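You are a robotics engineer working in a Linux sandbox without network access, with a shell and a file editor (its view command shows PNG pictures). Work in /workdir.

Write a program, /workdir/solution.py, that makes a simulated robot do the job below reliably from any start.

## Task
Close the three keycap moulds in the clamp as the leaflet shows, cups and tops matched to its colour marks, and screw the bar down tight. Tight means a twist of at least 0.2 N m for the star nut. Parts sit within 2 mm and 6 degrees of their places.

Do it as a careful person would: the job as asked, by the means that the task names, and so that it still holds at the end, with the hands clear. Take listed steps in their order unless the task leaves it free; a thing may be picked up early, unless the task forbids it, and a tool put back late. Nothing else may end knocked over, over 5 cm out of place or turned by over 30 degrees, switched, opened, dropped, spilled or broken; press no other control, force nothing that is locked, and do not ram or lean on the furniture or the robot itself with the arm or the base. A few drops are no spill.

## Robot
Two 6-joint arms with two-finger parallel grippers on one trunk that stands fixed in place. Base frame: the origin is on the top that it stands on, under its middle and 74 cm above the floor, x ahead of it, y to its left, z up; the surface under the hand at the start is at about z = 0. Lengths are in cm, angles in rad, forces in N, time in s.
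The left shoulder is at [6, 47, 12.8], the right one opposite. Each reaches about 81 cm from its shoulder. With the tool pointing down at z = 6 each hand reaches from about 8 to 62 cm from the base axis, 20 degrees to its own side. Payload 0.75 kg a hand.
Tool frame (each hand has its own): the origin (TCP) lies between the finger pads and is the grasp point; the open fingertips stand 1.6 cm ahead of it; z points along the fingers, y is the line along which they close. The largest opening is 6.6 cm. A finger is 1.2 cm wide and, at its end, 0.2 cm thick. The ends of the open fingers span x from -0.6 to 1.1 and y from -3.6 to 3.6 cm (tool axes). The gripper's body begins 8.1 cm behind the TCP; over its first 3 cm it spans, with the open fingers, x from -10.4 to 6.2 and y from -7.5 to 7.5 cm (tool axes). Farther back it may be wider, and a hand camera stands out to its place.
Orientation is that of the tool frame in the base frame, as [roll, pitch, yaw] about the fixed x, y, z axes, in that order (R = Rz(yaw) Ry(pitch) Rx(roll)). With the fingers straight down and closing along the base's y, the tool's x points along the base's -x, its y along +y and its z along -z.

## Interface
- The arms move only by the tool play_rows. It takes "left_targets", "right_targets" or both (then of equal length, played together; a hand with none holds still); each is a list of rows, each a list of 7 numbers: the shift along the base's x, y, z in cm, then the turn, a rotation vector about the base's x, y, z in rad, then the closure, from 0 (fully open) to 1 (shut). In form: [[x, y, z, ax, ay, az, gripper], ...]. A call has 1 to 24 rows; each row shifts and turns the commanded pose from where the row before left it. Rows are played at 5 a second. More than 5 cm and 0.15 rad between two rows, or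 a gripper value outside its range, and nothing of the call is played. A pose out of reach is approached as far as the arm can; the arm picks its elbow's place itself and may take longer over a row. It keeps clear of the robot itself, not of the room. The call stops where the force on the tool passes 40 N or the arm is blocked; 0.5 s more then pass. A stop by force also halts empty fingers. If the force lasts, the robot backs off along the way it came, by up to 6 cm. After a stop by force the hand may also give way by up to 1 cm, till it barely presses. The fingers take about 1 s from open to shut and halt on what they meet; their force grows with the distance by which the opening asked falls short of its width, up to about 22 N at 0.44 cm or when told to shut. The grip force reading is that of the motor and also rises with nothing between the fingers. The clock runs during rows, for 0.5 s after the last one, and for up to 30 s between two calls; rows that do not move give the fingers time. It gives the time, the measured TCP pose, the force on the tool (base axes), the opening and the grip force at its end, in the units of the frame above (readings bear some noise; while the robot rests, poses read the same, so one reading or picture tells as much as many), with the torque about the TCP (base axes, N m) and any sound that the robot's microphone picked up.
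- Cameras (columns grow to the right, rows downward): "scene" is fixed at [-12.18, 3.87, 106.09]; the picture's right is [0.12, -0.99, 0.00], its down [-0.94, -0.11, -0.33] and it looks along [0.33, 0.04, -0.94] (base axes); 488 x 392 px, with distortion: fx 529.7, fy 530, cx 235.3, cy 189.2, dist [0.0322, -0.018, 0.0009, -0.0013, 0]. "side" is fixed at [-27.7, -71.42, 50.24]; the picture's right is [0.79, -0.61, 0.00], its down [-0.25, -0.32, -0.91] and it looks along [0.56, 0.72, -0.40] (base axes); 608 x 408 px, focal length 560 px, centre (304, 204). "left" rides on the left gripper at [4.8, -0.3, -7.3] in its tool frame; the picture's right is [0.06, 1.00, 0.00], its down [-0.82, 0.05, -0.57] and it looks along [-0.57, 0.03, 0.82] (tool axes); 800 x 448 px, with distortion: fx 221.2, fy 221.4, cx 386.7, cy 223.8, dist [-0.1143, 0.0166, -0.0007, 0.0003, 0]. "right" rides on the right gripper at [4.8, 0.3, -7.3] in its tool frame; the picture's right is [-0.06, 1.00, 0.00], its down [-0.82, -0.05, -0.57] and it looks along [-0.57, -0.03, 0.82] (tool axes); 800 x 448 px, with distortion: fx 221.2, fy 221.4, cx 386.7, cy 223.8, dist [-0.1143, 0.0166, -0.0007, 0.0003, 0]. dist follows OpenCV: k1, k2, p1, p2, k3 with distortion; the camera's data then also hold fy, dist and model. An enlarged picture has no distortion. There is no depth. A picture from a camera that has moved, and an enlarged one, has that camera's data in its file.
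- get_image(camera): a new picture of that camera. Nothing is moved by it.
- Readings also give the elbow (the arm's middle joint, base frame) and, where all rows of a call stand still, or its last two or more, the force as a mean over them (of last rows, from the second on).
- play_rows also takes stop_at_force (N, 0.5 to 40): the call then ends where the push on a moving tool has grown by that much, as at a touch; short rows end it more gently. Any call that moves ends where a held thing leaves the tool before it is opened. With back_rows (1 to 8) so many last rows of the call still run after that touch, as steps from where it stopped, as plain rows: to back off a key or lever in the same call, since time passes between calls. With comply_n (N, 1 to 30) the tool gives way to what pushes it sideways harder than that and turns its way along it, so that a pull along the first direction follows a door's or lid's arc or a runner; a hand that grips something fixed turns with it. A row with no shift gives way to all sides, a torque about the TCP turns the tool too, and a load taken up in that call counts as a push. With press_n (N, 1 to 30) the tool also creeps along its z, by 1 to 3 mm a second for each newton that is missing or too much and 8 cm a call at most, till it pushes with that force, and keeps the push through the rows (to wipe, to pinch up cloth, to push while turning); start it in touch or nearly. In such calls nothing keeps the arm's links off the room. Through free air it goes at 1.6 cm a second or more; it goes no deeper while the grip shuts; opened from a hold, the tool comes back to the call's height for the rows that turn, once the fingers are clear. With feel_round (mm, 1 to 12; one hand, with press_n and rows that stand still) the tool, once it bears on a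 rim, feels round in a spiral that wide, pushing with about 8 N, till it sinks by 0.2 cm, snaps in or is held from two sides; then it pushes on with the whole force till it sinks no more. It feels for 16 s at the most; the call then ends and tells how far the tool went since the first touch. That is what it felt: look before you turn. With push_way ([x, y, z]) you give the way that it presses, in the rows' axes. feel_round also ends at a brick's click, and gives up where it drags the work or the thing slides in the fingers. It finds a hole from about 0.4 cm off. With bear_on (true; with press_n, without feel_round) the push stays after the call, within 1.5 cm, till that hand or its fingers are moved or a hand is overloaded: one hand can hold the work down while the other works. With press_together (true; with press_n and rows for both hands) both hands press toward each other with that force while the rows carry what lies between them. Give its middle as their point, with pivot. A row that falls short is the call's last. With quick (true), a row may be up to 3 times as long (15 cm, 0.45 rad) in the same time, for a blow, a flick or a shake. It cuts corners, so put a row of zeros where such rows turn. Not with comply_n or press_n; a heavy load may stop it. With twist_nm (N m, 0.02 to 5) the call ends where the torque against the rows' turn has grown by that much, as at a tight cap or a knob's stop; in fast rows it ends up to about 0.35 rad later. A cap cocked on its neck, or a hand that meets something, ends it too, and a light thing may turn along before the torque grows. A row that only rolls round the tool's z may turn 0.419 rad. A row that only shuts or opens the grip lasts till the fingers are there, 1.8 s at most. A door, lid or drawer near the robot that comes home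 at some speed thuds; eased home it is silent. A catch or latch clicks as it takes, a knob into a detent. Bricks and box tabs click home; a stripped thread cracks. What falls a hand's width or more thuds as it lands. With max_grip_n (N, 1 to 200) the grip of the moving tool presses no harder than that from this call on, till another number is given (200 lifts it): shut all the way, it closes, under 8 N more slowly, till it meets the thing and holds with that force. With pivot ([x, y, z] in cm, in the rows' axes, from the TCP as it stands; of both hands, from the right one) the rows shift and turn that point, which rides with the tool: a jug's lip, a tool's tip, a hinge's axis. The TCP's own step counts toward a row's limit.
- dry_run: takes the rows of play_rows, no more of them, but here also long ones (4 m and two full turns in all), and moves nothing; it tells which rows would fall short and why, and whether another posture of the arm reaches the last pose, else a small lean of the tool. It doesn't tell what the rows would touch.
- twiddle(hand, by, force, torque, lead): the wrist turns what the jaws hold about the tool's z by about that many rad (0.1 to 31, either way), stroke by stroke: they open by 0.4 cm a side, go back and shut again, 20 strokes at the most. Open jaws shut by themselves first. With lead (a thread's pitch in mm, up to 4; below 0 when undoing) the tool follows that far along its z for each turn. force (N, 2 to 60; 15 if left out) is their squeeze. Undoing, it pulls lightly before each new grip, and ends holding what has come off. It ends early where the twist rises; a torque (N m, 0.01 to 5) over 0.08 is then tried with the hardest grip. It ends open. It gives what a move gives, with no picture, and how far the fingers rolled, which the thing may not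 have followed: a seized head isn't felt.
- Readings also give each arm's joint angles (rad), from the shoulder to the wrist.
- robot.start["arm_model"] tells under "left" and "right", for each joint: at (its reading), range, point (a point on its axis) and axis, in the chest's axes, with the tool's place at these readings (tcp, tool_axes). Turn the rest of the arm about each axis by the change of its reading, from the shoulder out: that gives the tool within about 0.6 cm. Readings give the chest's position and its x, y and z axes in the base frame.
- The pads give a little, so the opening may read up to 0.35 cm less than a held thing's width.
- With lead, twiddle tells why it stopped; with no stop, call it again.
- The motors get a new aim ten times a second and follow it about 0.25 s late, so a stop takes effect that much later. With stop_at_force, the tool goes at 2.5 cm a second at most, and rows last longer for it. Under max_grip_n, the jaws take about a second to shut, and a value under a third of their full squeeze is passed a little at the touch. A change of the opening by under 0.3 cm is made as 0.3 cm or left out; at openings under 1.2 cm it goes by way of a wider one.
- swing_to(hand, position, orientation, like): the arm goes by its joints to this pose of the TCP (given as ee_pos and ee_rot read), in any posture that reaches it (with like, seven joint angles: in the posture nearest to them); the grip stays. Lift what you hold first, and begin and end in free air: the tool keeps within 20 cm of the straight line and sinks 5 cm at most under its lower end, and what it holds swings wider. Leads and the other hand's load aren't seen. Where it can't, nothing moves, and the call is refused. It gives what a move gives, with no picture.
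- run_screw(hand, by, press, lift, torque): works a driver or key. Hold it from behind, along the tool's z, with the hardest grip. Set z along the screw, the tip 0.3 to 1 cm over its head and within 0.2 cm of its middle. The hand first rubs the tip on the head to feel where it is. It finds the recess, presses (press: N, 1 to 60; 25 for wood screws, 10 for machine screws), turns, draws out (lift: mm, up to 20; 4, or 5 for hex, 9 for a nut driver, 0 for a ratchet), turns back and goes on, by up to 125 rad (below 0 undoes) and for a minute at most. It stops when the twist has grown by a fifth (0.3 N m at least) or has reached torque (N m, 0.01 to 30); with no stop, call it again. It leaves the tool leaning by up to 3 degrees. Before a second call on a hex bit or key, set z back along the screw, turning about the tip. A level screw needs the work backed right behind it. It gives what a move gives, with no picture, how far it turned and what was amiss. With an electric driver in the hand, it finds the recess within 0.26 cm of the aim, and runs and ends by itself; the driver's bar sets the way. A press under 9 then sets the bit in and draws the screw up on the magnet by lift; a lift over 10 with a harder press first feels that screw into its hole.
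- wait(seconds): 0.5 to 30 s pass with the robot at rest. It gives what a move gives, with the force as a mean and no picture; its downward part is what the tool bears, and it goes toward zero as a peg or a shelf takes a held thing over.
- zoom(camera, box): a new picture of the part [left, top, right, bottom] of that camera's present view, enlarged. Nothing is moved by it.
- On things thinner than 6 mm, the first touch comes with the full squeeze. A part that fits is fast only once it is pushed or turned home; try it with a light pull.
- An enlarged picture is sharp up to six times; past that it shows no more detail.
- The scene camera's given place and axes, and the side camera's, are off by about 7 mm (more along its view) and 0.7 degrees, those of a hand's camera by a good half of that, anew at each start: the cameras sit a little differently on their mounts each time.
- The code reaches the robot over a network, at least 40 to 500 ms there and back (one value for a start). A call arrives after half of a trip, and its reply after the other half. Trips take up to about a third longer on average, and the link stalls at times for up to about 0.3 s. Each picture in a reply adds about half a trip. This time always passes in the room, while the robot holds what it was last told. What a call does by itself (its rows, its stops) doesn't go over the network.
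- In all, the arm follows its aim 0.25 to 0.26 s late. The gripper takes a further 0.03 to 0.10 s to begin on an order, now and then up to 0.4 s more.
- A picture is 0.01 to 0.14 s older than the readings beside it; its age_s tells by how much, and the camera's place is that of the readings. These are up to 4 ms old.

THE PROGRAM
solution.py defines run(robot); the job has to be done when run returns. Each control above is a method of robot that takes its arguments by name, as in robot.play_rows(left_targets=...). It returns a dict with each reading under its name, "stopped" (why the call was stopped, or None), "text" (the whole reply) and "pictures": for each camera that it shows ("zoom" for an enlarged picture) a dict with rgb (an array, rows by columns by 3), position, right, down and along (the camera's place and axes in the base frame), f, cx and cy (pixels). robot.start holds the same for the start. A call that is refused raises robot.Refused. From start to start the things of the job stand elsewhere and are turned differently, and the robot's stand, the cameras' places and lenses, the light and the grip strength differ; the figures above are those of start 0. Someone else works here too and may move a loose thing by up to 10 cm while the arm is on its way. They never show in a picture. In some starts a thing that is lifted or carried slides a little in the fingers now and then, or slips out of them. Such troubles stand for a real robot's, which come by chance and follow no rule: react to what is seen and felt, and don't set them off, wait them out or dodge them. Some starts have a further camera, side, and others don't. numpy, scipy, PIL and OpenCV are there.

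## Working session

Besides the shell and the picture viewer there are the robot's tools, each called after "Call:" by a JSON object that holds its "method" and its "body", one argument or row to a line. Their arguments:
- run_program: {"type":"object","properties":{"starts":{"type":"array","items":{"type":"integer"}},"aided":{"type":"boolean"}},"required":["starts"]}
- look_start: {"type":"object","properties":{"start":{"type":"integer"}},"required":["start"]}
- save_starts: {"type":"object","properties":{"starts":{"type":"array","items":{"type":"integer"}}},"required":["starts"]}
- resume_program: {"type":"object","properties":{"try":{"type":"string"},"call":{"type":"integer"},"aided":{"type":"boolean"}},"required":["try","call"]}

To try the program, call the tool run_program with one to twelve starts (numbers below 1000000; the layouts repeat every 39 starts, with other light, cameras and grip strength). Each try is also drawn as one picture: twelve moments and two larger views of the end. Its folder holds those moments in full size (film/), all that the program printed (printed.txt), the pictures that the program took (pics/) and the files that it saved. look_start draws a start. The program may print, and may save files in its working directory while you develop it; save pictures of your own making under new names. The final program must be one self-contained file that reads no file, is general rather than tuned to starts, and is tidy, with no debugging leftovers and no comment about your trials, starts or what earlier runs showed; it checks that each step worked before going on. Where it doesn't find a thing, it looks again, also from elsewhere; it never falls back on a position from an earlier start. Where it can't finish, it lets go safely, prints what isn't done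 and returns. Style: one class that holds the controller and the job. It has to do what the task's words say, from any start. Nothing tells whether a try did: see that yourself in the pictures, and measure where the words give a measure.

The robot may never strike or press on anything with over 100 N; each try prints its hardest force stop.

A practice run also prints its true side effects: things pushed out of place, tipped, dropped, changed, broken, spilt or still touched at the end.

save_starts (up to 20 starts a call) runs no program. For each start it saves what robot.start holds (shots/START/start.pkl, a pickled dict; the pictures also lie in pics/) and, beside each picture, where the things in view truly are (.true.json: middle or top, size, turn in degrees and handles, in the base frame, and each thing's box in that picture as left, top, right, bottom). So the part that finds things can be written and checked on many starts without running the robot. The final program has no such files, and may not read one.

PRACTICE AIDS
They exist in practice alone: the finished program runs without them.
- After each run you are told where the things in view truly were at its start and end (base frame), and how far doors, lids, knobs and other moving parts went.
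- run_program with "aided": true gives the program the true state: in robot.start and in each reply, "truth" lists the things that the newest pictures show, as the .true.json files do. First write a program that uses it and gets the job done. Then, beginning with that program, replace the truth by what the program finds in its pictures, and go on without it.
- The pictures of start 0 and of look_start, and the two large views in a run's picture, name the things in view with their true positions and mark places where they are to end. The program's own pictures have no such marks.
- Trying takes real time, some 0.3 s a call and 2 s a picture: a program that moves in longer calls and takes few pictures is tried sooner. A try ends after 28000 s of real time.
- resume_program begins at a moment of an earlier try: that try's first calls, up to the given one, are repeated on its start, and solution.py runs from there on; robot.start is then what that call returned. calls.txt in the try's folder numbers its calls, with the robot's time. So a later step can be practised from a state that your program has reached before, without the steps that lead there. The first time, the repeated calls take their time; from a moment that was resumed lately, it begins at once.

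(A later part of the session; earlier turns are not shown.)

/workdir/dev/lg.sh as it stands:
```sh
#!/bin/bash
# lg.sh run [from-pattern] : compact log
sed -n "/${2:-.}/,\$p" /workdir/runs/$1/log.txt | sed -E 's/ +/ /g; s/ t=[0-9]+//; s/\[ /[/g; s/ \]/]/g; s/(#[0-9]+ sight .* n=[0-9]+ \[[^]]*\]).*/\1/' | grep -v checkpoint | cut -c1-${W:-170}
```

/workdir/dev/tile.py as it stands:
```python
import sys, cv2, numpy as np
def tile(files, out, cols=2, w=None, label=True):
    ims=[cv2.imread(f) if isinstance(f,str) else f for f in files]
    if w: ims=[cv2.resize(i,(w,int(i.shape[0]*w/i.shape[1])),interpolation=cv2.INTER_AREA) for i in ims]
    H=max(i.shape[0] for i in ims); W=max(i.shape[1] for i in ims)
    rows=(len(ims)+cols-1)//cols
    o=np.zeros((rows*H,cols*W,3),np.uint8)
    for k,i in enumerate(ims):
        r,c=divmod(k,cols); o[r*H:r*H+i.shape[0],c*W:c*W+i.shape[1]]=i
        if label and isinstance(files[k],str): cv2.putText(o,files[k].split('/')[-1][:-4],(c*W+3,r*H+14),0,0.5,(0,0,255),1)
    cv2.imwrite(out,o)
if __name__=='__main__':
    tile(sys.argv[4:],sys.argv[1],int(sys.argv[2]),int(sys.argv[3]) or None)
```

Call:
{"method": "run_program", "body": {
  "starts": [89,128,95,96,97,98,100,101,102,103,105,106]
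}}

```text
start 89: the program ran to its end; ended at 1482 s after 1195 calls; force stops 0; side effects: none; picture: runs/062_start89/film.png
truly, at the start (base frame, cm): mould clamp middle [20.3, 7.4, 3.5], turned -88.0 degrees; mould cup middle [3.8, 20.3, 1.4], turned -129.0 degrees; mould cup middle [26.6, 39.1, 1.4], turned -122.0 degrees; mould cup middle [12.9, 11.2, 1.4], turned 176.0 degrees; stem core middle [15.5, -13.8, 1.2], turned 73.0 degrees; stem core middle [9.1, -11.7, 1.2], turned -27.0 degrees; stem core middle [34.9, -20.1, 1.2], turned -15.0 degrees; mould top middle [22.9, -19.0, 0.8], turned -145.0 degrees; mould top middle [12.1, -0.3, 0.8], turned 148.0 degrees; mould top middle [32.7, -7.7, 0.8], turned -178.0 degrees; pressure bar middle [30.2, 13.4, 0.5], turned -89.0 degrees; star nut middle [19.5, 25.1, 0.7], turned 166.0 degrees; star nut middle [22.9, -9.1, 0.7], turned 145.0 degrees; mould leaflet middle [45.2, 27.3, 13.3], turned -93.0 degrees; folded green t-shirt middle [71.4, 13.6, 3.0], turned 91.0 degrees; folded green t-shirt middle [71.7, 14.5, 1.0], turned 89.0 degrees
truly, at the end (base frame, cm): mould clamp middle [19.5, 7.9, 3.5], turned -91.0 degrees; mould cup middle [19.5, 7.9, 2.2], turned -90.0 degrees; mould cup middle [19.4, 1.9, 2.2], turned 90.0 degrees; mould cup middle [19.5, 13.9, 2.2], turned 89.0 degrees; stem core middle [19.6, 7.9, 3.1], turned 90.0 degrees; stem core middle [19.4, 1.9, 3.1], turned 0.0 degrees; stem core middle [19.5, 13.8, 3.1], turned 179.0 degrees; mould top middle [19.4, 1.9, 3.8], turned -90.0 degrees; mould top middle [19.5, 13.9, 3.8], turned 89.0 degrees; mould top middle [19.6, 7.9, 3.8], turned -90.0 degrees; pressure bar middle [19.6, 7.8, 5.1], turned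 -91.0 degrees; star nut middle [19.6, 18.1, 6.2], turned 149.0 degrees; star nut middle [19.4, -2.3, 6.2], turned 91.0 degrees; pad keycap middle [24.4, 55.1, 0.6], turned -88.0 degrees; pad switch middle [19.6, 59.9, 0.8], turned -92.0 degrees; pad keycap middle [24.4, 59.9, 0.6], turned -95.0 degrees
Trying again: the cup is not where it was.
The moulds are closed and both nuts are tight.

start 128: the program ran to its end; ended at 1634 s after 1191 calls; force stops 0; side effects: none; picture: runs/062_start128/film.png
truly, at the start (base frame, cm): mould clamp middle [20.3, 7.4, 3.5], turned -88.0 degrees; mould cup middle [3.8, 20.3, 1.4], turned -129.0 degrees; mould cup middle [26.6, 39.1, 1.4], turned -122.0 degrees; mould cup middle [12.9, 11.2, 1.4], turned 176.0 degrees; stem core middle [15.5, -13.8, 1.2], turned 73.0 degrees; stem core middle [9.1, -11.7, 1.2], turned -27.0 degrees; stem core middle [34.9, -20.1, 1.2], turned -15.0 degrees; mould top middle [22.9, -19.0, 0.8], turned -145.0 degrees; mould top middle [12.1, -0.3, 0.8], turned 148.0 degrees; mould top middle [32.7, -7.7, 0.8], turned -178.0 degrees; pressure bar middle [30.2, 13.4, 0.5], turned -89.0 degrees; star nut middle [19.5, 25.1, 0.7], turned 166.0 degrees; star nut middle [22.9, -9.1, 0.7], turned 145.0 degrees; mould leaflet middle [45.2, 27.3, 13.3], turned -93.0 degrees; green t-shirt middle [64.7, -20.0, 0.2], its own corners (two of the hem, then the upper outer ends) [[82.9, -6.5, 0.2], [82.9, -33.4, 0.5], [55.9, -40.9, 0.3], [55.9, 0.9, 0.3]], the middle of its top edge [48.6, -20.0, 0.2], 100% lying open; folded green t-shirt middle [71.4, 13.6, 3.0], turned 91.0 degrees
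truly, at the end (base frame, cm): mould clamp middle [19.7, 7.2, 3.5], turned -91.0 degrees; mould cup middle [19.7, 7.2, 2.2], turned -91.0 degrees; mould cup middle [19.5, 1.2, 2.2], turned 89.0 degrees; mould cup middle [19.8, 13.2, 2.2], turned 88.0 degrees; stem core middle [19.7, 7.1, 3.1], turned -91.0 degrees; stem core middle [19.5, 1.1, 3.1], turned -1.0 degrees; stem core middle [19.8, 13.1, 3.1], turned 178.0 degrees; mould top middle [19.5, 1.1, 3.8], turned -91.0 degrees; mould top middle [19.8, 13.1, 3.8], turned 88.0 degrees; mould top middle [19.7, 7.1, 3.8], turned 89.0 degrees; pressure bar middle [19.7, 7.1, 5.1], turned -91.0 degrees; star nut middle [19.9, 17.4, 6.2], turned 149.0 degrees; star nut middle [19.4, -3.0, 6.2], turned 78.0 degrees; pad keycap middle [24.4, 55.1, 0.6], turned -88.0 degrees; pad switch middle [19.6, 59.9, 0.8], turned -92.0 degrees; pad keycap middle [24.4, 59.9, 0.6], turned -95.0 degrees
Trying again: the cup is not where it was.
The moulds are closed and both nuts are tight.

start 95: the program ran to its end; ended at 1676 s after 1209 calls; force stops 0; side effects: none; picture: runs/062_start95/film.png
truly, at the start (base frame, cm): mould clamp middle [22.8, -1.7, 3.5], turned -89.0 degrees; mould cup middle [29.9, 31.4, 1.4], turned -43.0 degrees; mould cup middle [12.6, -2.2, 1.4], turned 44.0 degrees; mould cup middle [26.1, 16.4, 1.4], turned -126.0 degrees; stem core middle [34.0, 20.1, 1.2], turned -21.0 degrees; stem core middle [49.0, -3.5, 1.2], turned -53.0 degrees; stem core middle [37.2, -18.5, 1.2], turned -35.0 degrees; mould top middle [23.8, -30.9, 0.8], turned -136.0 degrees; mould top middle [30.4, -19.7, 0.8], turned 120.0 degrees; mould top middle [43.3, -26.3, 0.8], turned 4.0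 degrees; pressure bar middle [33.3, -0.6, 0.5], turned -86.0 degrees; star nut middle [17.5, 13.8, 0.7], turned -84.0 degrees; star nut middle [6.6, -13.9, 0.7], turned 78.0 degrees; mould leaflet middle [47.2, 22.5, 13.3], turned -89.0 degrees; volume knob middle [34.2, 45.1, 0.8], turned -90.0 degrees; pad keycap middle [29.4, 45.1, 0.6], turned -88.0 degrees
truly, at the end (base frame, cm): mould clamp middle [22.4, -1.6, 3.5], turned -91.0 degrees; mould cup middle [22.3, -1.7, 2.2], turned -91.0 degrees; mould cup middle [22.2, -7.6, 2.2], turned 89.0 degrees; mould cup middle [22.5, 4.3, 2.2], turned -91.0 degrees; stem core middle [22.4, 4.4, 3.1], turned -1.0 degrees; stem core middle [22.3, -7.6, 3.1], turned -1.0 degrees; stem core middle [22.3, -1.7, 3.1], turned -1.0 degrees; mould top middle [22.3, -7.6, 3.8], turned -91.0 degrees; mould top middle [22.4, 4.3, 3.8], turned -91.0 degrees; mould top middle [22.3, -1.7, 3.8], turned 89.0 degrees; pressure bar middle [22.4, -1.6, 5.1], turned -91.0 degrees; star nut middle [22.6, 8.6, 6.2], turned -143.0 degrees; star nut middle [22.1, -11.8, 6.3], turned -12.0 degrees; pad switch middle [19.8, 54.7, 0.8], turned -91.0 degrees; pad switch middle [24.6, 54.7, 0.8], turned -84.0 degrees; pad switch middle [19.8, 59.5, 0.8], turned -96.0 degrees
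Trying again: there is no core between the fingers.
The moulds are closed and both nuts are tight.

start 96: the program ran to its end; ended at 2005 s after 1451 calls; force stops 0; side effects: none; picture: runs/062_start96/film.png
truly, at the start (base frame, cm): mould clamp middle [22.5, 7.1, 3.5], turned -84.0 degrees; mould cup middle [15.9, 28.1, 1.4], turned 155.0 degrees; mould cup middle [23.8, 25.0, 1.4], turned -104.0 degrees; mould cup middle [4.5, 26.3, 1.4], turned -38.0 degrees; stem core middle [17.3, 41.0, 1.2], turned 171.0 degrees; stem core middle [14.4, 9.0, 1.2], turned 11.0 degrees; stem core middle [30.2, 27.5, 1.2], turned -153.0 degrees; mould top middle [7.5, 13.4, 0.8], turned 108.0 degrees; mould top middle [36.9, -11.9, 0.8], turned 7.0 degrees; mould top middle [11.8, -8.7, 0.8], turned -61.0 degrees; pressure bar middle [31.9, 9.5, 0.5], turned -91.0 degrees; star nut middle [26.9, 32.3, 0.7], turned -98.0 degrees; star nut middle [37.3, 0.0, 0.7], turned 103.0 degrees; mould leaflet middle [47.6, 26.5, 13.3], turned -87.0 degrees; volume knob middle [34.2, 55.1, 0.8], turned -90.0 degrees; pad keycap middle [29.4, 55.1, 0.6], turned -88.0 degrees
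truly, at the end (base frame, cm): mould clamp middle [21.1, 5.7, 3.5], turned -90.0 degrees; mould cup middle [21.1, 5.8, 2.2], turned 90.0 degrees; mould cup middle [21.2, -0.3, 2.2], turned -90.0 degrees; mould cup middle [21.2, 11.8, 2.2], turned -90.0 degrees; stem core middle [21.2, 11.7, 3.1], turned 90.0 degrees; stem core middle [21.2, 5.7, 3.1], turned 0.0 degrees; stem core middle [21.2, -0.3, 3.1], turned 180.0 degrees; mould top middle [21.2, -0.3, 3.8], turned 90.0 degrees; mould top middle [21.2, 11.7, 3.8], turned -90.0 degrees; mould top middle [21.2, 5.7, 3.8], turned -90.0 degrees; pressure bar middle [21.2, 5.7, 5.1], turned -90.0 degrees; star nut middle [21.1, 15.9, 6.2], turned 116.0 degrees; star nut middle [21.1, -4.5, 6.2], turned 174.0 degrees; pad switch middle [19.8, 55.1, 0.8], turned -94.0 degrees; pad switch middle [24.6, 59.9, 0.8], turned -92.0 degrees; pad switch middle [19.8, 59.9, 0.8], turned -86.0 degrees
Trying again: the core is not where it was.
The moulds are closed and both nuts are tight.

start 97: the program ran to its end; ended at 1662 s after 1216 calls; force stops 0; side effects: none; picture: runs/062_start97/film.png
truly, at the start (base frame, cm): mould clamp middle [24.6, 4.1, 3.5], turned -96.0 degrees; mould cup middle [14.4, 11.9, 1.4], turned -129.0 degrees; mould cup middle [27.4, 23.3, 1.4], turned -175.0 degrees; mould cup middle [13.8, 24.2, 1.4], turned -55.0 degrees; stem core middle [26.7, -10.6, 1.2], turned 6.0 degrees; stem core middle [10.9, -6.2, 1.2], turned -55.0 degrees; stem core middle [33.1, -7.7, 1.2], turned 179.0 degrees; mould top middle [17.0, -18.4, 0.8], turned 106.0 degrees; mould top middle [8.5, 4.6, 0.8], turned -159.0 degrees; mould top middle [32.3, -25.9, 0.8], turned 17.0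 degrees; pressure bar middle [33.9, 7.4, 0.5], turned -84.0 degrees; star nut middle [30.2, -15.6, 0.7], turned 179.0 degrees; star nut middle [23.6, -30.4, 0.7], turned -169.0 degrees; mould leaflet middle [49.2, 23.4, 13.3], turned -88.0 degrees; volume knob middle [34.2, 45.1, 0.8], turned -90.0 degrees; green t-shirt middle [69.7, -30.0, 0.2], its own corners (two of the hem, then the upper outer ends) [[87.9, -16.5, 0.2], [87.9, -43.4, 0.5], [60.9, -50.9, 0.3], [60.9, -9.1, 0.3]], the middle of its top edge [53.6, -30.0, 0.2], 100% lying open
truly, at the end (base frame, cm): mould clamp middle [23.7, 4.5, 3.5], turned -95.0 degrees; mould cup middle [23.6, 4.6, 2.2], turned 85.0 degrees; mould cup middle [23.1, -1.4, 2.2], turned 85.0 degrees; mould cup middle [24.3, 10.5, 2.2], turned -95.0 degrees; stem core middle [23.6, 4.5, 3.1], turned -5.0 degrees; stem core middle [24.3, 10.5, 3.1], turned -95.0 degrees; stem core middle [23.1, -1.5, 3.1], turned 175.0 degrees; mould top middle [23.1, -1.5, 3.8], turned 85.0 degrees; mould top middle [24.2, 10.5, 3.8], turned 85.0 degrees; mould top middle [23.6, 4.5, 3.8], turned 85.0 degrees; pressure bar middle [23.7, 4.4, 5.1], turned -95.0 degrees; star nut middle [22.8, -5.6, 6.2], turned 141.0 degrees; star nut middle [24.6, 14.7, 6.2], turned 145.0 degrees; pad switch middle [19.8, 54.7, 0.8], turned -91.0 degrees; pad switch middle [24.6, 54.7, 0.8], turned -84.0 degrees; pad switch middle [19.8, 59.5, 0.8], turned -96.0 degrees
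The moulds are closed and both nuts are tight.

start 98: the program ran to its end; ended at 1884 s after 1322 calls; force stops 0; side effects: none; picture: runs/062_start98/film.png
truly, at the start (base frame, cm): mould clamp middle [24.9, -8.1, 3.5], turned -83.0 degrees; mould cup middle [25.7, 19.9, 1.4], turned -163.0 degrees; mould cup middle [24.9, 9.5, 1.4], turned 53.0 degrees; mould cup middle [17.3, 8.6, 1.4], turned -11.0 degrees; stem core middle [10.8, -20.5, 1.2], turned 116.0 degrees; stem core middle [6.0, -12.6, 1.2], turned 125.0 degrees; stem core middle [34.2, -37.2, 1.2], turned 136.0 degrees; mould top middle [47.0, -27.3, 0.8], turned 5.0 degrees; mould top middle [13.4, -9.7, 0.8], turned -155.0 degrees; mould top middle [20.9, -30.0, 0.8], turned -62.0 degrees; pressure bar middle [34.1, -3.8, 0.5], turned -86.0 degrees; star nut middle [12.8, 16.9, 0.7], turned 136.0 degrees; star nut middle [42.0, -20.5, 0.7], turned 135.0 degrees; mould leaflet middle [51.1, 9.9, 13.3], turned -85.0 degrees
truly, at the end (base frame, cm): mould clamp middle [23.9, -7.7, 3.5], turned -85.0 degrees; mould cup middle [23.9, -7.6, 2.2], turned -85.0 degrees; mould cup middle [24.5, -13.6, 2.2], turned 95.0 degrees; mould cup middle [23.4, -1.6, 2.2], turned -85.0 degrees; stem core middle [23.4, -1.7, 3.1], turned 95.0 degrees; stem core middle [24.5, -13.6, 3.1], turned -85.0 degrees; stem core middle [23.9, -7.7, 3.1], turned -175.0 degrees; mould top middle [24.5, -13.6, 3.8], turned 95.0 degrees; mould top middle [23.4, -1.7, 3.8], turned -85.0 degrees; mould top middle [23.9, -7.7, 3.8], turned -85.0 degrees; pressure bar middle [24.0, -7.7, 5.1], turned -85.0 degrees; star nut middle [22.9, 2.5, 6.2], turned 155.0 degrees; star nut middle [24.8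, -17.8, 6.2], turned 179.0 degrees; pad switch middle [24.6, 54.5, 0.8], turned -89.0 degrees; pad switch middle [19.8, 54.5, 0.8], turned -96.0 degrees; pad switch middle [24.6, 49.7, 0.8], turned -84.0 degrees
Trying again: the cup is not where it was.
Trying again: the bar is not in the right hand.
The moulds are closed and both nuts are tight.

start 100: the program ran to its end; ended at 1135 s after 1034 calls; force stops 0; side effects: none; picture: runs/062_start100/film.png
truly, at the start (base frame, cm): mould clamp middle [23.5, 10.6, 3.5], turned -85.0 degrees; mould cup middle [33.4, 27.9, 1.4], turned -54.0 degrees; mould cup middle [22.0, 40.1, 1.4], turned 7.0 degrees; mould cup middle [2.8, 13.5, 1.4], turned 152.0 degrees; stem core middle [27.0, -4.7, 1.2], turned -108.0 degrees; stem core middle [7.6, -0.4, 1.2], turned -7.0 degrees; stem core middle [43.6, 0.9, 1.2], turned 138.0 degrees; mould top middle [14.1, 6.7, 0.8], turned 5.0 degrees; mould top middle [16.5, -6.2, 0.8], turned 100.0 degrees; mould top middle [26.0, -17.9, 0.8], turned 105.0 degrees; pressure bar middle [32.4, 9.7, 0.5], turned -91.0 degrees; star nut middle [12.3, 34.4, 0.7], turned -141.0 degrees; star nut middle [37.0, -5.0, 0.7], turned -169.0 degrees; mould leaflet middle [49.2, 26.5, 13.3], turned -92.0 degrees; green t-shirt middle [69.6, -20.0, 0.2], its own corners (two of the hem, then the upper outer ends) [[87.9, -6.5, 0.2], [87.8, -33.4, 0.5], [60.9, -40.9, 0.3], [60.9, 0.9, 0.3]], the middle of its top edge [53.6, -20.0, 0.2], 100% lying open
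truly, at the end (base frame, cm): mould clamp middle [23.5, 10.6, 3.5], turned -85.0 degrees; mould cup middle [23.5, 10.5, 2.2], turned 95.0 degrees; mould cup middle [24.0, 4.6, 2.2], turned -85.0 degrees; mould cup middle [23.0, 16.5, 2.2], turned 95.0 degrees; stem core middle [24.0, 4.6, 3.1], turned 95.0 degrees; stem core middle [23.5, 10.6, 3.1], turned -85.0 degrees; stem core middle [23.1, 16.5, 3.1], turned -175.0 degrees; mould top middle [24.0, 4.6, 3.8], turned -85.0 degrees; mould top middle [23.1, 16.5, 3.8], turned 95.0 degrees; mould top middle [23.5, 10.6, 3.8], turned 95.0 degrees; pressure bar middle [23.5, 10.6, 5.1], turned -85.0 degrees; star nut middle [12.3, 34.4, 0.7], turned -141.0 degrees; star nut middle [38.0, -5.7, 0.7], turned -163.0 degrees; pad switch middle [19.8, 55.1, 0.8], turned -94.0 degrees; pad switch middle [24.6, 59.9, 0.8], turned -92.0 degrees; pad switch middle [19.8, 59.9, 0.8], turned -86.0 degrees
Trying again: the nut cannot be made out between the fingers.
Trying again: the nut cannot be made out between the fingers.
Trying again: the nut cannot be made out between the fingers.
Trying again: the nut cannot be made out between the fingers.
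Trying again: the nut cannot be made out between the fingers.
Trying again: the nut cannot be made out between the fingers.
Trying again: the nut cannot be made out between the fingers.
Trying again: the nut cannot be made out between the fingers.
Trying again: the nut cannot be made out between the fingers.
Trying again: the nut cannot be made out between the fingers.
Trying again: the nut cannot be made out between the fingers.
Trying again: the nut cannot be made out between the fingers.
Trying again: the nut cannot be made out between the fingers.
Trying again: the nut cannot be made out between the fingers.
Trying again: the nut cannot be made out between the fingers.
Giving up: seating a nut did not succeed in 15 tries.
The right hand stays where it is: the nut cannot be made out between the fingers.
Not done: a nut is not in its place; a nut is not in its place; a nut is not known to be tight; a nut is not known to be tight.

start 101: the program ran to its end; ended at 1902 s after 1169 calls; force stops 0; side effects: none; picture: runs/062_start101/film.png
truly, at the start (base frame, cm): mould clamp middle [23.7, 7.1, 3.5], turned -100.0 degrees; mould cup middle [32.0, 44.6, 1.4], turned 44.0 degrees; mould cup middle [4.4, 14.2, 1.4], turned 32.0 degrees; mould cup middle [13.9, 6.9, 1.4], turned 99.0 degrees; stem core middle [22.0, -12.2, 1.2], turned -105.0 degrees; stem core middle [34.0, 26.7, 1.2], turned 22.0 degrees; stem core middle [6.6, 5.6, 1.2], turned -140.0 degrees; mould top middle [42.5, 4.2, 0.8], turned -90.0 degrees; mould top middle [8.2, -7.2, 0.8], turned 17.0 degrees; mould top middle [34.3, -23.1, 0.8], turned -67.0 degrees; pressure bar middle [34.6, 7.0, 0.5], turned -89.0 degrees; star nut middle [23.4, 35.1, 0.7], turned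 97.0 degrees; star nut middle [41.3, -4.4, 0.7], turned -68.0 degrees; mould leaflet middle [48.5, 30.5, 13.3], turned -92.0 degrees; green t-shirt middle [69.6, -20.0, 0.2], its own corners (two of the hem, then the upper outer ends) [[87.9, -6.5, 0.2], [87.8, -33.4, 0.5], [60.9, -40.9, 0.3], [60.9, 0.9, 0.3]], the middle of its top edge [53.6, -20.0, 0.2], 100% lying open
truly, at the end (base frame, cm): mould clamp middle [22.7, 7.2, 3.5], turned -103.0 degrees; mould cup middle [22.8, 7.2, 2.2], turned 77.0 degrees; mould cup middle [21.4, 1.3, 2.2], turned 77.0 degrees; mould cup middle [24.1, 13.0, 2.2], turned 77.0 degrees; stem core middle [21.4, 1.3, 3.1], turned -103.0 degrees; stem core middle [22.7, 7.1, 3.1], turned 167.0 degrees; stem core middle [24.1, 13.0, 3.1], turned 167.0 degrees; mould top middle [21.5, 1.3, 3.8], turned -103.0 degrees; mould top middle [24.1, 13.0, 3.8], turned -103.0 degrees; mould top middle [22.8, 7.1, 3.8], turned 77.0 degrees; pressure bar middle [22.8, 7.1, 5.1], turned 77.0 degrees; star nut middle [25.0, 17.1, 6.2], turned 16.0 degrees; star nut middle [20.5, -2.7, 6.2], turned -62.0 degrees; pad switch middle [19.8, 55.1, 0.8], turned -94.0 degrees; pad switch middle [19.8, 59.9, 0.8], turned -86.0 degrees; pad switch middle [24.6, 59.9, 0.8], turned -92.0 degrees
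Trying again: the core is not where it was.
The moulds are closed and both nuts are tight.

start 102: the program ran to its end; ended at 1606 s after 1241 calls; force stops 0; side effects: none; picture: runs/062_start102/film.png
truly, at the start (base frame, cm): mould clamp middle [26.6, 1.6, 3.5], turned -95.0 degrees; mould cup middle [8.1, -9.9, 1.4], turned 27.0 degrees; mould cup middle [28.5, 33.6, 1.4], turned -159.0 degrees; mould cup middle [9.1, 1.9, 1.4], turned -170.0 degrees; stem core middle [37.9, 1.5, 1.2], turned -16.0 degrees; stem core middle [18.3, 11.5, 1.2], turned -50.0 degrees; stem core middle [9.5, -24.4, 1.2], turned -27.0 degrees; mould top middle [20.6, 21.1, 0.8], turned -8.0 degrees; mould top middle [46.5, -14.4, 0.8], turned -111.0 degrees; mould top middle [11.1, -32.6, 0.8], turned -114.0 degrees; pressure bar middle [39.8, -29.7, 0.5], turned 148.0 degrees; star nut middle [37.6, 24.8, 0.7], turned -38.0 degrees; star nut middle [15.1, -0.3, 0.7], turned -67.0 degrees; mould leaflet middle [54.2, 13.9, 13.3], turned -92.0 degrees
truly, at the end (base frame, cm): mould clamp middle [25.9, 1.4, 3.5], turned -97.0 degrees; mould cup middle [26.0, 1.4, 2.2], turned 83.0 degrees; mould cup middle [25.2, -4.5, 2.2], turned -97.0 degrees; mould cup middle [26.7, 7.4, 2.2], turned 83.0 degrees; stem core middle [26.0, 1.4, 3.1], turned 83.0 degrees; stem core middle [26.7, 7.4, 3.1], turned -97.0 degrees; stem core middle [25.2, -4.5, 3.1], turned -7.0 degrees; mould top middle [25.2, -4.5, 3.8], turned 83.0 degrees; mould top middle [26.6, 7.4, 3.8], turned 83.0 degrees; mould top middle [26.0, 1.4, 3.8], turned -97.0 degrees; pressure bar middle [25.9, 1.4, 5.1], turned -97.0 degrees; star nut middle [27.1, 11.6, 6.2], turned -159.0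 degrees; star nut middle [24.7, -8.7, 6.2], turned -62.0 degrees; pad switch middle [19.8, 54.7, 0.8], turned -91.0 degrees; pad switch middle [24.6, 54.7, 0.8], turned -84.0 degrees; pad switch middle [19.8, 59.5, 0.8], turned -96.0 degrees
Trying again: the fingers have not got round the cup.
The moulds are closed and both nuts are tight.

start 103: the program ran to its end; ended at 1568 s after 1171 calls; force stops 0; side effects: none; picture: runs/062_start103/film.png
truly, at the start (base frame, cm): mould clamp middle [26.4, 2.0, 3.5], turned -89.0 degrees; mould cup middle [14.9, 17.2, 1.4], turned 75.0 degrees; mould cup middle [9.4, 7.8, 1.4], turned 62.0 degrees; mould cup middle [16.2, 28.7, 1.4], turned 41.0 degrees; stem core middle [19.1, -0.3, 1.2], turned -83.0 degrees; stem core middle [25.7, -13.6, 1.2], turned -104.0 degrees; stem core middle [29.3, -22.4, 1.2], turned 130.0 degrees; mould top middle [16.9, -13.6, 0.8], turned 112.0 degrees; mould top middle [42.8, -4.7, 0.8], turned -28.0 degrees; mould top middle [17.1, -25.1, 0.8], turned -157.0 degrees; pressure bar middle [34.8, 1.7, 0.5], turned -90.0 degrees; star nut middle [23.9, 29.9, 0.7], turned 162.0 degrees; star nut middle [14.0, -4.2, 0.7], turned 59.0 degrees; mould leaflet middle [48.5, 21.8, 13.3], turned -88.0 degrees; volume knob middle [34.2, 45.1, 0.8], turned -90.0 degrees; pad keycap middle [29.4, 45.1, 0.6], turned -88.0 degrees
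truly, at the end (base frame, cm): mould clamp middle [25.3, 2.2, 3.5], turned -89.0 degrees; mould cup middle [25.3, 2.2, 2.2], turned 91.0 degrees; mould cup middle [25.4, -3.8, 2.2], turned 91.0 degrees; mould cup middle [25.2, 8.2, 2.2], turned 91.0 degrees; stem core middle [25.2, 8.1, 3.1], turned -89.0 degrees; stem core middle [25.3, -3.9, 3.1], turned -89.0 degrees; stem core middle [25.3, 2.2, 3.1], turned -179.0 degrees; mould top middle [25.4, -3.9, 3.8], turned 91.0 degrees; mould top middle [25.2, 8.1, 3.8], turned -89.0 degrees; mould top middle [25.3, 2.2, 3.8], turned -89.0 degrees; pressure bar middle [25.3, 2.1, 5.1], turned -89.0 degrees; star nut middle [25.1, 12.4, 6.2], turned 90.0 degrees; star nut middle [25.4, -8.0, 6.2], turned 43.0 degrees; pad switch middle [19.8, 54.7, 0.8], turned -91.0 degrees; pad switch middle [19.8, 59.5, 0.8], turned -96.0 degrees; pad switch middle [24.6, 54.7, 0.8], turned -84.0 degrees
The moulds are closed and both nuts are tight.

start 105: the program ran to its end; ended at 1418 s after 1156 calls; force stops 0; side effects: none; picture: runs/062_start105/film.png
truly, at the start (base frame, cm): mould clamp middle [22.6, -1.8, 3.5], turned -91.0 degrees; mould cup middle [10.8, 10.7, 1.4], turned -46.0 degrees; mould cup middle [15.5, 20.2, 1.4], turned -89.0 degrees; mould cup middle [23.4, 23.5, 1.4], turned 139.0 degrees; stem core middle [11.8, 2.4, 1.2], turned 141.0 degrees; stem core middle [25.9, 17.3, 1.2], turned 19.0 degrees; stem core middle [8.2, -5.1, 1.2], turned 4.0 degrees; mould top middle [32.0, -34.5, 0.8], turned -8.0 degrees; mould top middle [16.1, -18.7, 0.8], turned -2.0 degrees; mould top middle [34.1, -26.2, 0.8], turned -109.0 degrees; pressure bar middle [34.3, 6.9, 0.5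], turned -86.0 degrees; star nut middle [33.3, 27.8, 0.7], turned 27.0 degrees; star nut middle [33.8, -11.2, 0.7], turned 122.0 degrees; mould leaflet middle [53.2, 16.0, 13.3], turned -88.0 degrees; volume knob middle [34.2, 45.1, 0.8], turned -90.0 degrees; pad keycap middle [29.4, 45.1, 0.6], turned -88.0 degrees
truly, at the end (base frame, cm): mould clamp middle [21.8, -2.0, 3.5], turned -96.0 degrees; mould cup middle [21.8, -2.0, 2.2], turned -96.0 degrees; mould cup middle [21.1, -7.9, 2.2], turned -96.0 degrees; mould cup middle [22.5, 4.0, 2.2], turned 84.0 degrees; stem core middle [21.9, -2.0, 3.1], turned 84.0 degrees; stem core middle [22.5, 4.0, 3.1], turned -6.0 degrees; stem core middle [21.2, -8.0, 3.1], turned -6.0 degrees; mould top middle [21.2, -8.0, 3.8], turned 84.0 degrees; mould top middle [22.5, 4.0, 3.8], turned -96.0 degrees; mould top middle [21.9, -2.0, 3.8], turned -96.0 degrees; pressure bar middle [21.8, -2.1, 5.1], turned -96.0 degrees; star nut middle [22.9, 8.2, 6.2], turned -84.0 degrees; star nut middle [20.7, -12.1, 6.2], turned 103.0 degrees; pad switch middle [19.8, 54.7, 0.8], turned -91.0 degrees; pad switch middle [24.6, 54.7, 0.8], turned -84.0 degrees; pad switch middle [19.8, 59.5, 0.8], turned -96.0 degrees
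The moulds are closed and both nuts are tight.

start 106: the program ran to its end; ended at 1830 s after 1294 calls; force stops 0; side effects: none; picture: runs/062_start106/film.png
truly, at the start (base frame, cm): mould clamp middle [26.0, 12.7, 3.5], turned -90.0 degrees; mould cup middle [29.5, 44.1, 1.4], turned 144.0 degrees; mould cup middle [16.2, 9.3, 1.4], turned 133.0 degrees; mould cup middle [14.2, 29.2, 1.4], turned -163.0 degrees; stem core middle [23.8, 31.6, 1.2], turned -147.0 degrees; stem core middle [39.0, -11.1, 1.2], turned 12.0 degrees; stem core middle [15.3, 1.4, 1.2], turned -132.0 degrees; mould top middle [36.0, -20.3, 0.8], turned 106.0 degrees; mould top middle [30.2, -9.2, 0.8], turned -118.0 degrees; mould top middle [23.2, -21.5, 0.8], turned -74.0 degrees; pressure bar middle [33.5, 10.0, 0.5], turned -90.0 degrees; star nut middle [30.5, 32.0, 0.7], turned 92.0 degrees; star nut middle [18.9, -12.3, 0.7], turned 31.0 degrees; mould leaflet middle [47.7, 32.3, 13.3], turned -90.0 degrees; volume knob middle [34.2, 55.1, 0.8], turned -90.0 degrees; pad keycap middle [29.4, 55.1, 0.6], turned -88.0 degrees
truly, at the end (base frame, cm): mould clamp middle [25.1, 12.9, 3.5], turned -94.0 degrees; mould cup middle [25.1, 13.0, 2.2], turned 86.0 degrees; mould cup middle [24.6, 7.0, 2.2], turned 86.0 degrees; mould cup middle [25.6, 19.0, 2.2], turned 86.0 degrees; stem core middle [25.6, 18.9, 3.1], turned 86.0 degrees; stem core middle [24.7, 6.9, 3.1], turned -94.0 degrees; stem core middle [25.1, 13.0, 3.1], turned 176.0 degrees; mould top middle [24.6, 6.9, 3.8], turned 86.0 degrees; mould top middle [25.5, 18.9, 3.8], turned 86.0 degrees; mould top middle [25.0, 13.0, 3.8], turned 86.0 degrees; pressure bar middle [25.1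, 12.9, 5.1], turned 86.0 degrees; star nut middle [25.8, 23.1, 6.2], turned -55.0 degrees; star nut middle [24.3, 2.8, 6.2], turned -20.0 degrees; pad switch middle [19.8, 55.1, 0.8], turned -94.0 degrees; pad switch middle [19.8, 59.9, 0.8], turned -86.0 degrees; pad switch middle [24.6, 59.9, 0.8], turned -92.0 degrees
Trying again: the fingers have not got round the core.
The moulds are closed and both nuts are tight.
```

```bash
cd /workdir; dev/lg.sh 062_start100 "SEATED bar" | head -30; ls runs/062_start100/ov | tail -45 | tr '\n' ' '; echo; dev/lg.sh 062_start95 | grep -B6 -A6 "there is no"; dev/lg.sh 062_start98 | grep -B8 -A6 "is not in the"
```

```text
[943] SEATED bar
[943] PLAN nut 0.13120037638995743 ('right', 0, False)
[949] #223 sight nut [37.03 -5.2 -0.13 0.02 0.2 11.62] q=0.76 n=199 [0.22 0.21 0.67 1.01 0.76 0.8]
[952] #224 sight nut [37.12 -5.22 0.06 -0.13 0.5 11.33] q=0.74 n=196 [0.19 0.13 0.3 0.64 0.49 0.53]
[961] at grip [-0.6 0.3 1.7 0.4 -0.4 -0.1] [-5.9 -7.5 -0.1 0. -0.05 0.03]
[962] gap 2.69 33.1
[964] #225 hold nut [37.19 -5.12 2.81 0.04 0.18 11.51] q=0.78 n=193 [0.14 0.1 0.2 0.53 0.4 0.44] [0.1 -0.1 -0.3 -0.3 0. -0.]
[968] #226 hold nut [24.71 3.06 9.79 28.66 -27.6 90.71] q=0.44 n=178 [0.4 0.48 0.77 2.14 1.95 1.66] [-4. -0.4 -5.5 0.6 -34.8 1.3]
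[968] MISHAP the nut cannot be made out between the fingers
[970] #227 hold nut [24.4 3.72 9.41 27.87 -26.46 94.26] q=0.43 n=151 [0.54 0.65 0.9 2.34 2.62 2.03] [-10.3 0.8 -6.2 0.6 -33.7 -2.]
[970] MISHAP the nut cannot be made out between the fingers
[974] #228 hold nut [24.62 2.94 8.68 20.34 -16.73 91.59] q=0.46 n=168 [0.47 0.53 0.72 2.09 2.21 1.79] [-3.1 -0.8 -4.2 -1. -23.9 1.4]
[974] MISHAP the nut cannot be made out between the fingers
[977] #229 hold nut [24.85 2.76 8.61 0.2 -1.65 95.68] q=0.45 n=170 [0.42 0.61 0.83 1.56 2.01 1.75] [0.5 -1.5 -0.1 0.8 -0.8 -1.6]
[977] MISHAP the nut cannot be made out between the fingers
[980] #230 hold nut [24.66 3.18 9.28 28.17 -27.77 89.7] q=0.47 n=178 [0.39 0.46 0.77 1.93 1.96 1.61] [-3.9 -0.4 -5.8 0.8 -34.9 1.4]
[980] MISHAP the nut cannot be made out between the fingers
[983] #231 hold nut [24.71 3.22 9.58 28.14 -27.16 90.31] q=0.45 n=172 [0.33 0.48 0.83 2.08 1.76 1.65] [-3.9 -0.6 -5.5 0.5 -34.3 1.2]
[983] MISHAP the nut cannot be made out between the fingers
[987] #232 hold nut [24.46 3.09 9.17 18.9 -17.89 92.38] q=0.42 n=184 [0.43 0.65 0.8 2.43 2.08 1.65] [-3.2 -0.1 -3. 0.2 -22.5 1.1]
[987] MISHAP the nut cannot be made out between the fingers
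[991] #233 hold nut [24.68 2.43 8.42 -0.46 -0.91 96.61] q=0.43 n=172 [0.38 0.57 0.85 1.42 1.86 1.66] [0.3 -1.6 0.6 1.2 -0.7 -2.]
[991] MISHAP the nut cannot be made out between the fingers
[994] #234 hold nut [24.66 3.28 9.17 26.95 -25.59 91.73] q=0.45 n=166 [0.35 0.54 0.86 2.1 1.85 1.61] [-5. -0.9 -4.4 0.4 -32.6 0.2]
[994] MISHAP the nut cannot be made out between the fingers
[997] #235 hold nut [24.74 3.1 9.44 19.72 -18.84 93.51] q=0.46 n=164 [0.42 0.58 0.77 1.96 1.99 1.68] [-2.9 -1.1 -4.2 0.2 -23.6 -0.3]
[997] MISHAP the nut cannot be made out between the fingers
[1001] #236 hold nut [24.6 3.1 9.21 27.41 -27.99 90.36] q=0.44 n=173 [0.31 0.44 0.81 1.87 1.7 1.47] [-4.3 -0.7 -5.2 1.7 -34.9 1.1]
[1001] MISHAP the nut cannot be made out between the fingers
[1006] #237 hold nut [24.47 3.04 8.69 23.64 -23.53 92.18] q=0.46 n=181 [0.37 0.47 0.74 1.7 1.89 1.64] [-5. -0.7 -3.5 1.4 -30.1 0.1]
213_studs_clamp.pkl 214_hold_bar.jpg 215_sight_clamp.jpg 216_studs_clamp.jpg 217_studs_clamp.jpg 218_hold_bar.jpg 219_hold_bar.jpg 220_hold_bar.jpg 221_sight_clamp.jpg 222_on clamp_bar.jpg 223_sight_nut.jpg 224_sight_nut.jpg 225_hold_nut.jpg 226_hold_nut.jpg 226_hold_nut.pkl 227_hold_nut.jpg 227_hold_nut.pkl 228_hold_nut.jpg 228_hold_nut.pkl 229_hold_nut.jpg 229_hold_nut.pkl 230_hold_nut.jpg 230_hold_nut.pkl 231_hold_nut.jpg 231_hold_nut.pkl 232_hold_nut.jpg 232_hold_nut.pkl 233_hold_nut.jpg 233_hold_nut.pkl 234_hold_nut.jpg 234_hold_nut.pkl 235_hold_nut.jpg 235_hold_nut.pkl 236_hold_nut.jpg 236_hold_nut.pkl 237_hold_nut.jpg 237_hold_nut.pkl 238_hold_nut.jpg 238_hold_nut.pkl 239_hold_nut.jpg 239_hold_nut.pkl 240_hold_nut.jpg 240_hold_nut.pkl 241_hold_nut.jpg 241_hold_nut.pkl 
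[241] #60 on clamp core [23.1 4.81 2.02 0.11 0.32 91.77] q=0.88 n=233 [0.15 0.27 0.55 0.5 0.48 0.5] REL [0.04 -0.01 -0. 0.31 -0.02 0.15]
[241] SEATED core
[241] PLAN core 9.133390416005954 ('right', -0.85, True)
[247] #61 sight core [49.34 -4.02 -0.23 -0.27 0.28 36.32] q=0.84 n=273 [0.3 0.21 0.31 0.47 0.59 0.42]
[250] #62 sight core [49.51 -4. 0.03 -0.21 -0.04 36.06] q=0.82 n=252 [0.24 0.18 0.11 0.28 0.33 0.33]
[257] at grip [0.2 -0.3 1. 0.3 0.2 -0.1] [4.7 6.5 -4.2 -0.04 -0.01 -0.06]
[258] MISHAP there is no core between the fingers
[271] leaflet [37.5 22.21 0. 0. 0. -88.69]
[274] discovered core [48.73 -3.559] 0.8214212696739156
[274] PLAN core 7.686945104738965 ('right', -0.85, True)
[278] #63 sight core [49.27 -3.81 -0.02 0.12 0.16 36.58] q=0.84 n=247 [0.33 0.25 0.31 0.47 0.54 0.5]
[281] #64 sight core [49.44 -3.82 0.03 -0.07 -0.18 36.28] q=0.82 n=250 [0.24 0.18 0.11 0.28 0.34 0.33]
[288] at grip [-0.5 0. 0.4 -0.1 0.1 -0.1] [4.5 5.1 -4.3 -0.01 0.01 0.01]
[514] SEATED top
[514] PLAN bar 0.1305287365278141 ('right', 0, False)
[518] #114 sight bar [33.79 -2.99 0.11 -0.92 0.75 94.4] q=0.92 n=256 [0.26 0.27 0.82 0.56 1.54 0.11]
[521] #115 sight bar [33.75 -2.86 -0.04 -0.16 -0.15 94.41] q=0.90 n=255 [0.24 0.23 0.53 0.4 1.53 0.1]
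[525] at grip [-0.3 -0.4 -0.2 0.6 -0.4 0.2] [-3.6 -5.5 0.6 -0.05 0.06 -0.01]
[526] gap 2.96 28.3
[530] #116 hold bar [33.56 -3.03 2.34 0.17 0.74 94.44] q=0.81 n=390 [0.06 0.07 0.13 0.09 0.27 0.03] [0.3 -0.4 0.5 0. -0.4 -0.]
[531] stopped stopped in row 4 (right hand): the held thing left the tool; the commanded pose is now the measured one 0.0 [-0.2 -0.1 0.2 -0.03 0.04 0.02]
[531] MISHAP the bar is not in the right hand
[545] leaflet [42.64 9.63 0. 0. 0. -84.62]
[545] discovered bar [34.164 -3.285] 0.7903687346823459
[545] PLAN bar 0.14454440203535895 ('right', 0, False)
[549] #117 sight bar [33.92 -3.19 -0.03 0.14 -0.18 101.25] q=0.92 n=255 [0.27 0.27 0.83 0.63 1.51 0.11]
[554] #118 sight bar [33.87 -3.2 -0.03 0.06 0.4 101.29] q=0.91 n=254 [0.24 0.24 0.53 0.49 1.43 0.1]
[558] at grip [-0. -0.1 0.4 0.4 -0.5 -0.2] [-4.5 -6. 0.5 0.05 -0.02 0.03]
```

```bash
cd /workdir && O=runs/062_start100/ov; P=$(ls runs/062_start100/pics/*zoom.png | sort -V | tail -17 | head -2); python3 dev/tile.py /tmp/a.png 2 800 $O/225_hold_nut.jpg $O/226_hold_nut.jpg $P $O/229_hold_nut.jpg $O/241_hold_nut.jpg; dev/lg.sh 062_start100 | tail -8
```

```text
[1025] lower [-0.4 -0.7 -12.3 -0.3 0.2 0.] [1.8 1.5 2.2 -0.1 0.06 -0.07]
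[1026] lower [-0.1 -0.2 -9. -0.3 0.2 0.] [0.1 0.8 3.1 -0.09 0.02 -0.05]
[1027] lower [-0.1 -0.1 -4.5 -0.1 -0. -0.1] [-2. -1.3 1.7 -0.01 0.03 -0.07]
[1028] lower [-0.1 -0.4 -0.6 0.1 -0.1 -0.] [0.3 -0.5 2.6 0.02 -0.02 0.1]
[1029] lower [-0.8 -1. -0.6 -0.2 0.1 0.] [0.4 -0.7 5. -0.02 0.06 0.06]
[1030] lower [-1.1 -1.3 -0.6 -0.3 0.2 0.] [0.1 1. 5.7 -0.05 0.11 0.06]
[1031] lower [-1.2 -1.7 -0.4 -0.3 0.3 0.] [2.6 4. 10.2 0.01 0.1 0.1]
[1034] END
```

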